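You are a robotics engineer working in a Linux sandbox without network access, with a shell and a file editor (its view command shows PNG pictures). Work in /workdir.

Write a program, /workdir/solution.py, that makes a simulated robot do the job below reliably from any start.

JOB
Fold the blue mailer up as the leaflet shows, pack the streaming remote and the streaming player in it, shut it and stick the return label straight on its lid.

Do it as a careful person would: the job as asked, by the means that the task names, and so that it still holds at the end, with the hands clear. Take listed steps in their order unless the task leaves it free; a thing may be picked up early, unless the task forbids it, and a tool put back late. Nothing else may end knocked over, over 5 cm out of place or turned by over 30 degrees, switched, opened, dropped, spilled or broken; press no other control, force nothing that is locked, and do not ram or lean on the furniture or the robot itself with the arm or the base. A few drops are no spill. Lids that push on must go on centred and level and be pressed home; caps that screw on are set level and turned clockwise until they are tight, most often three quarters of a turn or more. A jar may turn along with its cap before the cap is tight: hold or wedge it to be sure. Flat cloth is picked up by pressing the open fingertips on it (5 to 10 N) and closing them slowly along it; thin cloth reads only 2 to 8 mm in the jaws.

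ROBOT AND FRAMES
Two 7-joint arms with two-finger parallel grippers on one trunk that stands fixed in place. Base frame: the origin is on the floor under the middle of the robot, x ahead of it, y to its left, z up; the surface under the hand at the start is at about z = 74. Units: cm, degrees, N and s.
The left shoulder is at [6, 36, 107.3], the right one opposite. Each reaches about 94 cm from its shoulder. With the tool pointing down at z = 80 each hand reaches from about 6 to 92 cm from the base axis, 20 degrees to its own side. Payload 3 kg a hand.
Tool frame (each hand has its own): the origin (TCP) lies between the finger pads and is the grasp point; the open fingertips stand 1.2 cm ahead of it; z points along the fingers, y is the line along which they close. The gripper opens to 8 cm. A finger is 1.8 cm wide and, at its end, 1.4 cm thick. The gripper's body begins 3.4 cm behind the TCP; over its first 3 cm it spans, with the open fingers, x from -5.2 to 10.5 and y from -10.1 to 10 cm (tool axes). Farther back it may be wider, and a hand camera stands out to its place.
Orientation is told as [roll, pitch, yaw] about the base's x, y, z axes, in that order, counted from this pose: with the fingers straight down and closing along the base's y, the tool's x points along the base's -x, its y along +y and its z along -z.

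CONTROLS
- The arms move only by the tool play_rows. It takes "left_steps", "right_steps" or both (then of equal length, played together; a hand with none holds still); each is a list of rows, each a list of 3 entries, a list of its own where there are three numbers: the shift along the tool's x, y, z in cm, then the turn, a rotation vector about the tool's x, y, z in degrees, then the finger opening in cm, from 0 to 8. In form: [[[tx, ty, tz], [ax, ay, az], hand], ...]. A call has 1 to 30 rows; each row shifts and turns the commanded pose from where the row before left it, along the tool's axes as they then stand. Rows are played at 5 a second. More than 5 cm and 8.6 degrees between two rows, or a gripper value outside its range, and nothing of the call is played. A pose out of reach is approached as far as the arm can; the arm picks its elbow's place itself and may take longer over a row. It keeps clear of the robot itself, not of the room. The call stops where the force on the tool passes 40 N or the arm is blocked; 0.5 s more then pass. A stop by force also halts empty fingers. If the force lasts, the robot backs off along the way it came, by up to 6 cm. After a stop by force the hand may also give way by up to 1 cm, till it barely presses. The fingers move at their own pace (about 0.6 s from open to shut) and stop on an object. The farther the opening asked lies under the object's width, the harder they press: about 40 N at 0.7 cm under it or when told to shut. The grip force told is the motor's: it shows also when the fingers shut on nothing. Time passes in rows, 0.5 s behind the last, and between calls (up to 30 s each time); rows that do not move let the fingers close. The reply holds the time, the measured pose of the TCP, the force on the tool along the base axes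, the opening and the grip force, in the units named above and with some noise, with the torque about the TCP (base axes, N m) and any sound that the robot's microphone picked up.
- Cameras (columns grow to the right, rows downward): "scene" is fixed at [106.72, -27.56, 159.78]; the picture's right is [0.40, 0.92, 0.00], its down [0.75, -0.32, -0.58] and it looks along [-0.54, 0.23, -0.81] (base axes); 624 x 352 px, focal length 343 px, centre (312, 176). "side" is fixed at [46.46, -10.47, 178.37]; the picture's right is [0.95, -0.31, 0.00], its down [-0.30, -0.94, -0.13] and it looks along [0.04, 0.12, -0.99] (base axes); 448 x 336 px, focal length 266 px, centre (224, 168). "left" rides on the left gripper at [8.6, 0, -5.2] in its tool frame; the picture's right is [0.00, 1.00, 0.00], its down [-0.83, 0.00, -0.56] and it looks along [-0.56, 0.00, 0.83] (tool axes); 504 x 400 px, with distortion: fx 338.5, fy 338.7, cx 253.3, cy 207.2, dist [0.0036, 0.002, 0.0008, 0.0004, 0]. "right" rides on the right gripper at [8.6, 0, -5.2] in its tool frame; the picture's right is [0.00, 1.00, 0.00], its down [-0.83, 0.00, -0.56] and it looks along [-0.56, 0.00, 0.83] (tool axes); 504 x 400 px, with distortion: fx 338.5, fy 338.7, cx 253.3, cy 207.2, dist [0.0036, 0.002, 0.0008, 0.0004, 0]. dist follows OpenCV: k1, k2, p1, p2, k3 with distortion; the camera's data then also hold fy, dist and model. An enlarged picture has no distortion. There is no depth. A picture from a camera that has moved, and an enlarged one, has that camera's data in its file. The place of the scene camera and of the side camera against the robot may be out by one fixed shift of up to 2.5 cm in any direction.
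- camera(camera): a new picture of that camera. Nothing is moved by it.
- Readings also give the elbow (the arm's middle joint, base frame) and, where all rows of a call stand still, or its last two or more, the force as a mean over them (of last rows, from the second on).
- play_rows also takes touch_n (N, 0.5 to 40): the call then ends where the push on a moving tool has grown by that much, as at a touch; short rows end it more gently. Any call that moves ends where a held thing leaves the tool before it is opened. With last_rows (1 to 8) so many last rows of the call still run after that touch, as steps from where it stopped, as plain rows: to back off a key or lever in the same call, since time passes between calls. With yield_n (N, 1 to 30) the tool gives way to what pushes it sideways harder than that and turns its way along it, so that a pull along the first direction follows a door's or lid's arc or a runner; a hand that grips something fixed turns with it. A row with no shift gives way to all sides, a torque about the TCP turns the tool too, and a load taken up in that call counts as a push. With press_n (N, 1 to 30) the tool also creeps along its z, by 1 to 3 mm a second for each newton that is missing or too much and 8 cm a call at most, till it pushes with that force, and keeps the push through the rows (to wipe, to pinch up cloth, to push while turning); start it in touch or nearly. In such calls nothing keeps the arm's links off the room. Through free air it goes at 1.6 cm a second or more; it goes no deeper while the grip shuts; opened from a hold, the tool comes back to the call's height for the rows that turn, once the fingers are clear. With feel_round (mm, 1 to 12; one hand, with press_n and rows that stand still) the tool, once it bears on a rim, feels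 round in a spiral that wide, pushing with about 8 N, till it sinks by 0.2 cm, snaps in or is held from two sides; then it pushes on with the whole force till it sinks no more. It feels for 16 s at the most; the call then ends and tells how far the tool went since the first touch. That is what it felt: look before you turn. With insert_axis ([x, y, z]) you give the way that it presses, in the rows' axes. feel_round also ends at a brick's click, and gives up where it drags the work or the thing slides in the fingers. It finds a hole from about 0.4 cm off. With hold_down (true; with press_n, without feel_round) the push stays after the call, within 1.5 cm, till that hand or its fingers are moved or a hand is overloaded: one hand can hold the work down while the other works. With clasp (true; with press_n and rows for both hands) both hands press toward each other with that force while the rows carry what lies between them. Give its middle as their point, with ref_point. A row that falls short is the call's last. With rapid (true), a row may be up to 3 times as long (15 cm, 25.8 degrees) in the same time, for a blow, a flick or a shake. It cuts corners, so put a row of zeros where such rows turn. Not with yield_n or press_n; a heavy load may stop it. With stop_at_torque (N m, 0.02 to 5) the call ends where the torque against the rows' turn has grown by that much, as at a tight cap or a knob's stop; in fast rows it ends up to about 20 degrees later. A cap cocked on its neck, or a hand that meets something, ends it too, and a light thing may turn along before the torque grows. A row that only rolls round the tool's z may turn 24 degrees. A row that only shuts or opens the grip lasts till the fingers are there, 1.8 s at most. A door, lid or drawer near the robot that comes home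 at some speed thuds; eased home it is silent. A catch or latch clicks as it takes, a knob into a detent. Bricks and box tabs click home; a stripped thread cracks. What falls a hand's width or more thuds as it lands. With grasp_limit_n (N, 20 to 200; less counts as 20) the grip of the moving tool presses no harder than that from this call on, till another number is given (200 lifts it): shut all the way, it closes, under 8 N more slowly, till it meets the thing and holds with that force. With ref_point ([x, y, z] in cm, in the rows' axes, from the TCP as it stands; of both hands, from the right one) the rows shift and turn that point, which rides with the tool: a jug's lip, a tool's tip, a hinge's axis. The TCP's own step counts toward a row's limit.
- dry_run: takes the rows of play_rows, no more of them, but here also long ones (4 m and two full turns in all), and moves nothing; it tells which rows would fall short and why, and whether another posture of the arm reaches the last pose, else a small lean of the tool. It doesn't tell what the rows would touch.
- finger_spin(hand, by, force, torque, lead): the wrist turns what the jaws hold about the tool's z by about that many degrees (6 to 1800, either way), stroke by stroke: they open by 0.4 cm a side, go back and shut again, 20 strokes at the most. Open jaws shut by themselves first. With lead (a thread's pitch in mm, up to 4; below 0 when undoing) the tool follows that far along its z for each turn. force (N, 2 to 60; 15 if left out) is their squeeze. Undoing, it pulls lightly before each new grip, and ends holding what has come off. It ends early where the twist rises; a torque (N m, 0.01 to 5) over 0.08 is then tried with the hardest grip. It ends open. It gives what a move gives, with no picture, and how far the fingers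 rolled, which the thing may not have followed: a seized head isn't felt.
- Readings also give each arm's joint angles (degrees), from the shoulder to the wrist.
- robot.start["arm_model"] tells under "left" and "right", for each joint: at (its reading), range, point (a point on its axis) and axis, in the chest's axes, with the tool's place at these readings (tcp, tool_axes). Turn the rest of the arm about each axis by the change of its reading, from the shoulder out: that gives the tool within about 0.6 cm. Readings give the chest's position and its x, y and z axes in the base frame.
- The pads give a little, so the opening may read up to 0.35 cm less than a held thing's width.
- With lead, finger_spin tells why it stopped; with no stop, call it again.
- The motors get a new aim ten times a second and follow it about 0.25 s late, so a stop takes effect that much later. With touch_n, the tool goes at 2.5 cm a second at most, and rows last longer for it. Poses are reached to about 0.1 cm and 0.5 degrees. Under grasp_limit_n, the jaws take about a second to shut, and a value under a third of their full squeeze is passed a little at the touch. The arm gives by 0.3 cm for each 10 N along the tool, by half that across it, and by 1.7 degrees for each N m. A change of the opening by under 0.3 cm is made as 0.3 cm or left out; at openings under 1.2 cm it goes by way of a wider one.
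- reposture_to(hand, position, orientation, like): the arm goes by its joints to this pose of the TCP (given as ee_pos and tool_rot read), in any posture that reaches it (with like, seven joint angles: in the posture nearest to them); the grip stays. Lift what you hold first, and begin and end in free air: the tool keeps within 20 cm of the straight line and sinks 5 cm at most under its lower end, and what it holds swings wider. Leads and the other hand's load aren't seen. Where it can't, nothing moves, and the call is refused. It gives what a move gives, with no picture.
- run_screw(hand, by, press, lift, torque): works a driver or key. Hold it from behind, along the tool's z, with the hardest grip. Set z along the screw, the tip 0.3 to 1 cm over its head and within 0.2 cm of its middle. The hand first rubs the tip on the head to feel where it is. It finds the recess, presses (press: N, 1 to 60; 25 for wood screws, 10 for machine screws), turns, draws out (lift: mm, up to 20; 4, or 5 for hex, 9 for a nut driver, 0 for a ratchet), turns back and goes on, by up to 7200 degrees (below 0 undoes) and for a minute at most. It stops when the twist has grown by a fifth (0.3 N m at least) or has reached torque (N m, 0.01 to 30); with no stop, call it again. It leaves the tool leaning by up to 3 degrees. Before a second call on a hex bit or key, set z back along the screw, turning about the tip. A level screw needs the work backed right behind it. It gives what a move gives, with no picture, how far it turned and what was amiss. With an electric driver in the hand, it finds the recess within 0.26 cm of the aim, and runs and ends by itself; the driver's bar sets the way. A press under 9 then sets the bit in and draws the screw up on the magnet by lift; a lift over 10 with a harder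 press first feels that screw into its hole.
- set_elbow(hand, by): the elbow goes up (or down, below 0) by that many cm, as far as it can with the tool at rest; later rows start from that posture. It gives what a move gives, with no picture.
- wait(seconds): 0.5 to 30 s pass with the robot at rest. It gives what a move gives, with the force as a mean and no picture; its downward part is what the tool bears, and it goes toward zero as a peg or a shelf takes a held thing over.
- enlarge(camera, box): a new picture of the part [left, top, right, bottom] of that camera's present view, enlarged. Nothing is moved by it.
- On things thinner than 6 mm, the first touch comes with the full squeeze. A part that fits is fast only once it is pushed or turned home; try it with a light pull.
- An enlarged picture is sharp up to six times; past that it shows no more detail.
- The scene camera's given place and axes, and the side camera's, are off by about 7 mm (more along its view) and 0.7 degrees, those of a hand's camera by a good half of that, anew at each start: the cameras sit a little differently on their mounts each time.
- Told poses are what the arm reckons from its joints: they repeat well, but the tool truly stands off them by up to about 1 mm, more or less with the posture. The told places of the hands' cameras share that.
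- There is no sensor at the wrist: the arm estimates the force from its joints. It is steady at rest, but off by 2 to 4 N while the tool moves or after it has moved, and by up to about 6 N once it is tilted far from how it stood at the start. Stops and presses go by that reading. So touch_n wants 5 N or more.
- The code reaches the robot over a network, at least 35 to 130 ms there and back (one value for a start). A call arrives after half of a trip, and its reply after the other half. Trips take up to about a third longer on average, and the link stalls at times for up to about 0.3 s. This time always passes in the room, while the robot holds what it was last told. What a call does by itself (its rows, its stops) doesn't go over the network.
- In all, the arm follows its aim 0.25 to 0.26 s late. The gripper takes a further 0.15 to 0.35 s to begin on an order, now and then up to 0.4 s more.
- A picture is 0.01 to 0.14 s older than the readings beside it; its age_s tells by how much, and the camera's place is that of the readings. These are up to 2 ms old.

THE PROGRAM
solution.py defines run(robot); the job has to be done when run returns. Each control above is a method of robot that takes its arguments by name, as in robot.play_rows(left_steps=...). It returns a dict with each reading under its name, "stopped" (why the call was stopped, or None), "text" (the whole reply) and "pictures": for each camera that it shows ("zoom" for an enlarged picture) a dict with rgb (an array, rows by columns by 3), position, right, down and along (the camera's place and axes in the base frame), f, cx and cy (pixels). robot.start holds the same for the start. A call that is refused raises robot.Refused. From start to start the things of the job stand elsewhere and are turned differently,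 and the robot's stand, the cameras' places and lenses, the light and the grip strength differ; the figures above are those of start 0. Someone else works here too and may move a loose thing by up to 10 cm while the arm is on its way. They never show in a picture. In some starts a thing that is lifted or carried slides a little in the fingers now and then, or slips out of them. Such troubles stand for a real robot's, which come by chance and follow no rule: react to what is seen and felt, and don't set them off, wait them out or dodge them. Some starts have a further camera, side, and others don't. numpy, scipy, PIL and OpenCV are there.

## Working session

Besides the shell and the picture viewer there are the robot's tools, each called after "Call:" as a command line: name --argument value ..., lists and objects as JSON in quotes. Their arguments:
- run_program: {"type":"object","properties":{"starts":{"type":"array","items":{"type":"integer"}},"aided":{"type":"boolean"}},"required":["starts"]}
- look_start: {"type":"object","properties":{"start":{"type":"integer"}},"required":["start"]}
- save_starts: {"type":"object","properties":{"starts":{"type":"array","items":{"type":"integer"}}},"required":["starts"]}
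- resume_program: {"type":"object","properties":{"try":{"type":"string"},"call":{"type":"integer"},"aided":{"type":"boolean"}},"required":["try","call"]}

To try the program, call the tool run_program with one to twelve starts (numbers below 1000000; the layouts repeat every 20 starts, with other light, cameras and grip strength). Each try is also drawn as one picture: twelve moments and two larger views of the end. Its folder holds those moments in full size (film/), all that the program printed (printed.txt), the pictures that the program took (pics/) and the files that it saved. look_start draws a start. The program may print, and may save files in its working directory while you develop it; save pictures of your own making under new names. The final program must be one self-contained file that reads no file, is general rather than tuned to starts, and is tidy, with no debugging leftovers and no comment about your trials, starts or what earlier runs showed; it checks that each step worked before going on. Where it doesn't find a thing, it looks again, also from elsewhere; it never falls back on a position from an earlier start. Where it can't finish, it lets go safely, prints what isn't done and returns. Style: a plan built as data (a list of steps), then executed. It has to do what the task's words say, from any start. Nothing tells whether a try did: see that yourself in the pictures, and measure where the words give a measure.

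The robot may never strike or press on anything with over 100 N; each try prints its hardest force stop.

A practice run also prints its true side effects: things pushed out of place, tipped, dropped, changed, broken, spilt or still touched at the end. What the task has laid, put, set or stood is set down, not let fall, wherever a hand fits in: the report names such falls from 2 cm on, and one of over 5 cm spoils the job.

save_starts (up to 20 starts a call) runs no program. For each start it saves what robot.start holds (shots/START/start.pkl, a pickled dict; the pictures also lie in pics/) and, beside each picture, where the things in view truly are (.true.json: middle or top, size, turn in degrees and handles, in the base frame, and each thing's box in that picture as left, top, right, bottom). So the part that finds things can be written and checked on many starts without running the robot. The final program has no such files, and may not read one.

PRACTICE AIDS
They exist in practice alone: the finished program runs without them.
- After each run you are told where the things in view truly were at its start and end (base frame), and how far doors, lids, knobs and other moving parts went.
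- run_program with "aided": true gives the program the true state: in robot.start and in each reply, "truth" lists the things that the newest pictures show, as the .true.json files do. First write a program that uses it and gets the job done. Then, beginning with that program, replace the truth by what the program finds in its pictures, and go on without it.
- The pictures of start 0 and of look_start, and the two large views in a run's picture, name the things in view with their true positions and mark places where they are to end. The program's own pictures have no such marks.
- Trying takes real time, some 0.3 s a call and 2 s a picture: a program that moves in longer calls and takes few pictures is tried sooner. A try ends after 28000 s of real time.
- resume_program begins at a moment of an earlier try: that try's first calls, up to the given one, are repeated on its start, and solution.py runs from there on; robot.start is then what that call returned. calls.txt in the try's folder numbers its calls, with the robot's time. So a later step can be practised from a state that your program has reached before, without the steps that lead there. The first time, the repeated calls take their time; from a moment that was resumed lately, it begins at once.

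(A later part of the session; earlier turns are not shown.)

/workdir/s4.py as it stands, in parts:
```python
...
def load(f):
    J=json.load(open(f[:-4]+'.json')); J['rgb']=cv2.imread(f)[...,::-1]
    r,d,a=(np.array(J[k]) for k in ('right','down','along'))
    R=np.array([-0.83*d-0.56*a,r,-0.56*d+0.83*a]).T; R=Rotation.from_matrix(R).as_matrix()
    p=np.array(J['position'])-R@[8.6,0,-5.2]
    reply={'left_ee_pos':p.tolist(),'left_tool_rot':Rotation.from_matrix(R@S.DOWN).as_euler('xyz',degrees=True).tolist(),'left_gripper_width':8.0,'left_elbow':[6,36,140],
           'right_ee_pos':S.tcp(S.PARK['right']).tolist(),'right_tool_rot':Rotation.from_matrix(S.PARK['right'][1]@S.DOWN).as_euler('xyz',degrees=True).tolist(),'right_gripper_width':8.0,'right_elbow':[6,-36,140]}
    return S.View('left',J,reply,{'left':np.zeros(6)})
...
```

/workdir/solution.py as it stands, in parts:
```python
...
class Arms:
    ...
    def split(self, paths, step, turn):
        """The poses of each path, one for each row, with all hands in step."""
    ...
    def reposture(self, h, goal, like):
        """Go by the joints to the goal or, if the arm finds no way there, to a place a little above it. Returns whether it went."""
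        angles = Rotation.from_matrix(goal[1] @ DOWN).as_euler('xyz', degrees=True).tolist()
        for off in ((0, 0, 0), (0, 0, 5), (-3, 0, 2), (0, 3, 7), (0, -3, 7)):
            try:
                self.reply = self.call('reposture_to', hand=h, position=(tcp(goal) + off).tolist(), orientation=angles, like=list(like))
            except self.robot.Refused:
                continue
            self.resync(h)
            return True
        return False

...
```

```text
truly, parts that move: blue mailer right front ear turns from 90 (shut) to 0 (open) degrees: -0 at the start, -34.2 to 166.8 on the way, 89.5 at the end; blue mailer right outer wall turns from 90 (shut) to 0 (open) degrees: -0 at the start, -0 to 93.8 on the way, 89.6 at the end; blue mailer right wall top turns from 90 (shut) to 0 (open) degrees: 0 at the start, 0 to 99.2 on the way, 84.1 at the end; blue mailer right inner wall turns from 90 (shut) to 0 (open) degrees: 0 at the start, 0 to 117.4 on the way, 95.2 at the end; blue mailer front wall turns from 90 (shut) to 0 (open) degrees: 0 at the start, 0 to 151.6 on the way, 89.4 at the end; blue mailer left lid wing turns from 90 (shut) to 0 (open) degrees: 0 at the start, 0 to 172 on the way, 92.1 at the end; blue mailer right back ear turns from 90 (shut) to 0 (open) degrees: 0 at the start, -1.3 to 167.1 on the way, 89.5 at the end; blue mailer left back ear turns from 90 (shut) to 0 (open) degrees: 0 at the start, -2.3 to 162.8 on the way, 89.5 at the end
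The mailer is folded, packed, shut and labelled.

start 4218: the program ran to its end; ended at 1330 s after 590 calls; force stops 1, the hardest at 41 N; side effects: none; picture: runs/111_start4218/film.png
truly, at the start (base frame, cm): blue mailer middle [54.7, -3.6, 74.1], turned -98.0 degrees; streaming remote middle [57.0, 30.5, 74.8], turned -122.0 degrees; blue mailer inside top [55.1, -3.6, 74.3], turned -98.0 degrees; streaming player middle [71.0, 26.7, 74.8], turned -38.0 degrees; return label middle [62.1, -34.3, 81.5], turned -100.0 degrees; blue mailer left inner wall middle [57.3, 15.0, 74.1], turned to 0.0 degrees (shut 90.0, open 0.0); blue mailer left front ear middle [48.2, 8.8, 74.1], turned to -0.0 degrees (shut 90.0, open 0.0); blue mailer left wall top middle [56.9, 11.8, 74.1], turned to 0.0 degrees (shut 90.0, open 0.0); blue mailer left outer wall middle [56.4, 8.6, 74.1], turned to -0.0 degrees (shut 90.0, open 0.0); blue mailer right inner wall middle [52.0, -22.2, 74.1], turned to 0.0 degrees (shut 90.0, open 0.0); blue mailer right wall top middle [52.4, -19.0, 74.1], turned to 0.0 degrees (shut 90.0, open 0.0); blue mailer right front ear middle [44.9, -13.7, 74.1], turned to -0.0 degrees (shut 90.0, open 0.0); blue mailer right outer wall middle [52.9, -15.8, 74.1], turned to -0.0 degrees (shut 90.0, open 0.0); blue mailer left back ear middle [64.4, 6.5, 74.1], turned to 0.0 degrees (shut 90.0, open 0.0); blue mailer right back ear middle [61.2, -16.0, 74.1], turned to 0.0 degrees (shut 90.0, open 0.0); blue mailer front wall middle [46.4, -2.4, 74.1], turned to 0.0 degrees (shut 90.0, open 0.0)
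truly, at the end (base frame, cm): blue mailer middle [55.5, 4.4, 74.1], turned -89.0 degrees; streaming remote middle [55.3, 4.8, 75.1], turned -179.0 degrees; blue mailer inside top [55.9, 4.4, 74.3], turned -89.0 degrees; streaming player middle [55.5, 5.1, 76.7], turned 0.0 degrees; return label middle [55.2, 2.4, 80.0], turned -90.0 degrees; label feeder middle [66.1, -35.1, 77.7], turned -100.0 degrees; bottom letter boxes door middle [74.7, -65.6, 107.0], turned to 0.0 degrees (shut 0.0, open 105.0); blue mailer left wall top middle [55.4, 13.4, 80.0], turned to 93.6 degrees (shut 90.0, open 0.0); blue mailer left outer wall middle [55.4, 13.7, 77.1], turned to 89.5 degrees (shut 90.0, open 0.0); blue mailer left front ear middle [52.3, 13.3, 77.0], turned to 89.5 degrees (shut 90.0, open 0.0); blue mailer left lid wing middle [55.5, 12.5, 77.7], turned to 92.0 degrees (shut 90.0, open 0.0); blue mailer left inner wall middle [55.4, 13.0, 77.1], turned to 85.7 degrees (shut 90.0, open 0.0); blue mailer left back ear middle [58.3, 13.5, 76.9], turned to 89.5 degrees (shut 90.0, open 0.0)
truly, parts that move: blue mailer left inner wall turns from 90 (shut) to 0 (open) degrees: 0 at the start, 0 to 104.7 on the way, 85.7 at the end; blue mailer left front ear turns from 90 (shut) to 0 (open) degrees: -0 at the start, -34.9 to 166 on the way, 89.5 at the end; blue mailer left wall top turns from 90 (shut) to 0 (open) degrees: 0 at the start, -0.2 to 98.8 on the way, 93.6 at the end; blue mailer left outer wall turns from 90 (shut) to 0 (open) degrees: -0 at the start, -0 to 90.5 on the way, 89.5 at the end; blue mailer right inner wall turns from 90 (shut) to 0 (open) degrees: 0 at the start, 0 to 112.3 on the way, 91 at the end; blue mailer right wall top turns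 from 90 (shut) to 0 (open) degrees: 0 at the start, 0 to 99.2 on the way, 88.3 at the end; blue mailer right front ear turns from 90 (shut) to 0 (open) degrees: -0 at the start, -34.9 to 168.6 on the way, 89.5 at the end; blue mailer right outer wall turns from 90 (shut) to 0 (open) degrees: -0 at the start, -0 to 93.9 on the way, 89.5 at the end
The mailer is folded, packed, shut and labelled.
```

```bash
cd /workdir && cmp solution.py runs/111_start4218/solution.py && echo same-as-tested && python3 - <<'E'
import glob, json, cv2, numpy as np, os
ends={3300:(55.4,4.8),3401:(55.3,10),3502:(55.9,-.7),3603:(55,11.3),3707:(55.1,1.8),3808:(54.8,-.2),3910:(52.4,2.6),4012:(55.6,-.4),4115:(56.2,9.9),4218:(55.5,4.4)}
def top(f,x,y,z,sc=10.5):
    J=json.load(open(f[:-4]+'.json')); im=cv2.imread(f)
    P=np.array(J['position']);R=np.array([J['right'],J['down'],J['along']])
    u,v=np.meshgrid(np.arange(int(24*sc)),np.arange(int(18*sc)))
    C=(np.stack([x+9-v/sc,y+12-u/sc,np.full(u.shape,z)],-1)-P)@R.T
    return cv2.remap(im,(J['f']*C[...,0]/C[...,2]+J['cx']).astype('f4'),(J['f']*C[...,1]/C[...,2]+J['cy']).astype('f4'),cv2.INTER_CUBIC),P
A,B=[],[]
for s,(x,y) in ends.items():
    fs=sorted(glob.glob(f'runs/111_start{s}/pics/*.png'),key=lambda f:int(os.path.basename(f).split('_')[0]))
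    ins=[f for f in fs if f.endswith('left.png') and abs(json.load(open(f[:-4]+'.json'))['position'][2]-104)<1.2 and abs(json.load(open(f[:-4]+'.json'))['position'][1]-y)<3]
    a,_=top(ins[-1],x,y,77.0); cv2.putText(a,f'{s} packed',(4,14),0,.5,(0,0,255),2); A.append(a)
    b,_=min((top(f,x,y,80.0) for f in fs[-2:]),key=lambda t:np.linalg.norm(t[1]-[x,y,80])); cv2.putText(b,f'{s} end',(4,14),0,.5,(0,0,255),2); B.append(b)
cv2.imwrite('v/a.png',np.vstack([np.hstack(r) for r in (A[:5],B[:5],A[5:],B[5:])]))
E
```

```text
same-as-tested
```

View /workdir/v/a.png

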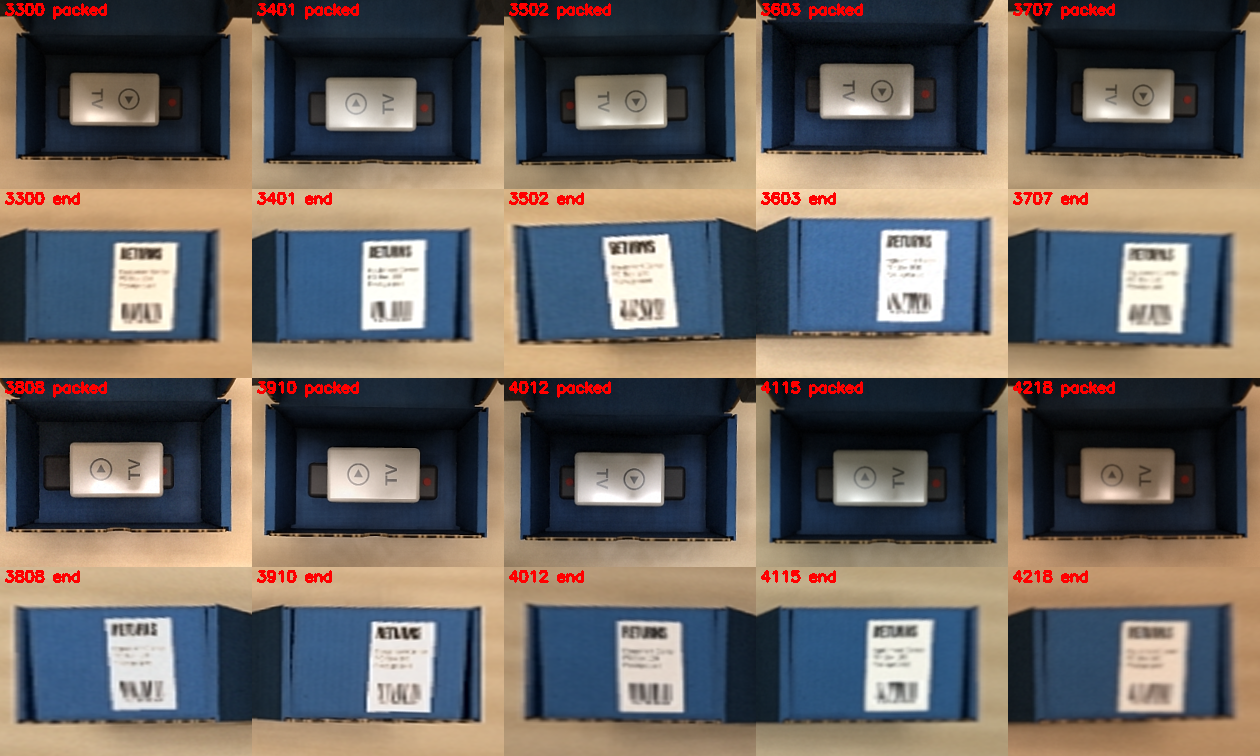

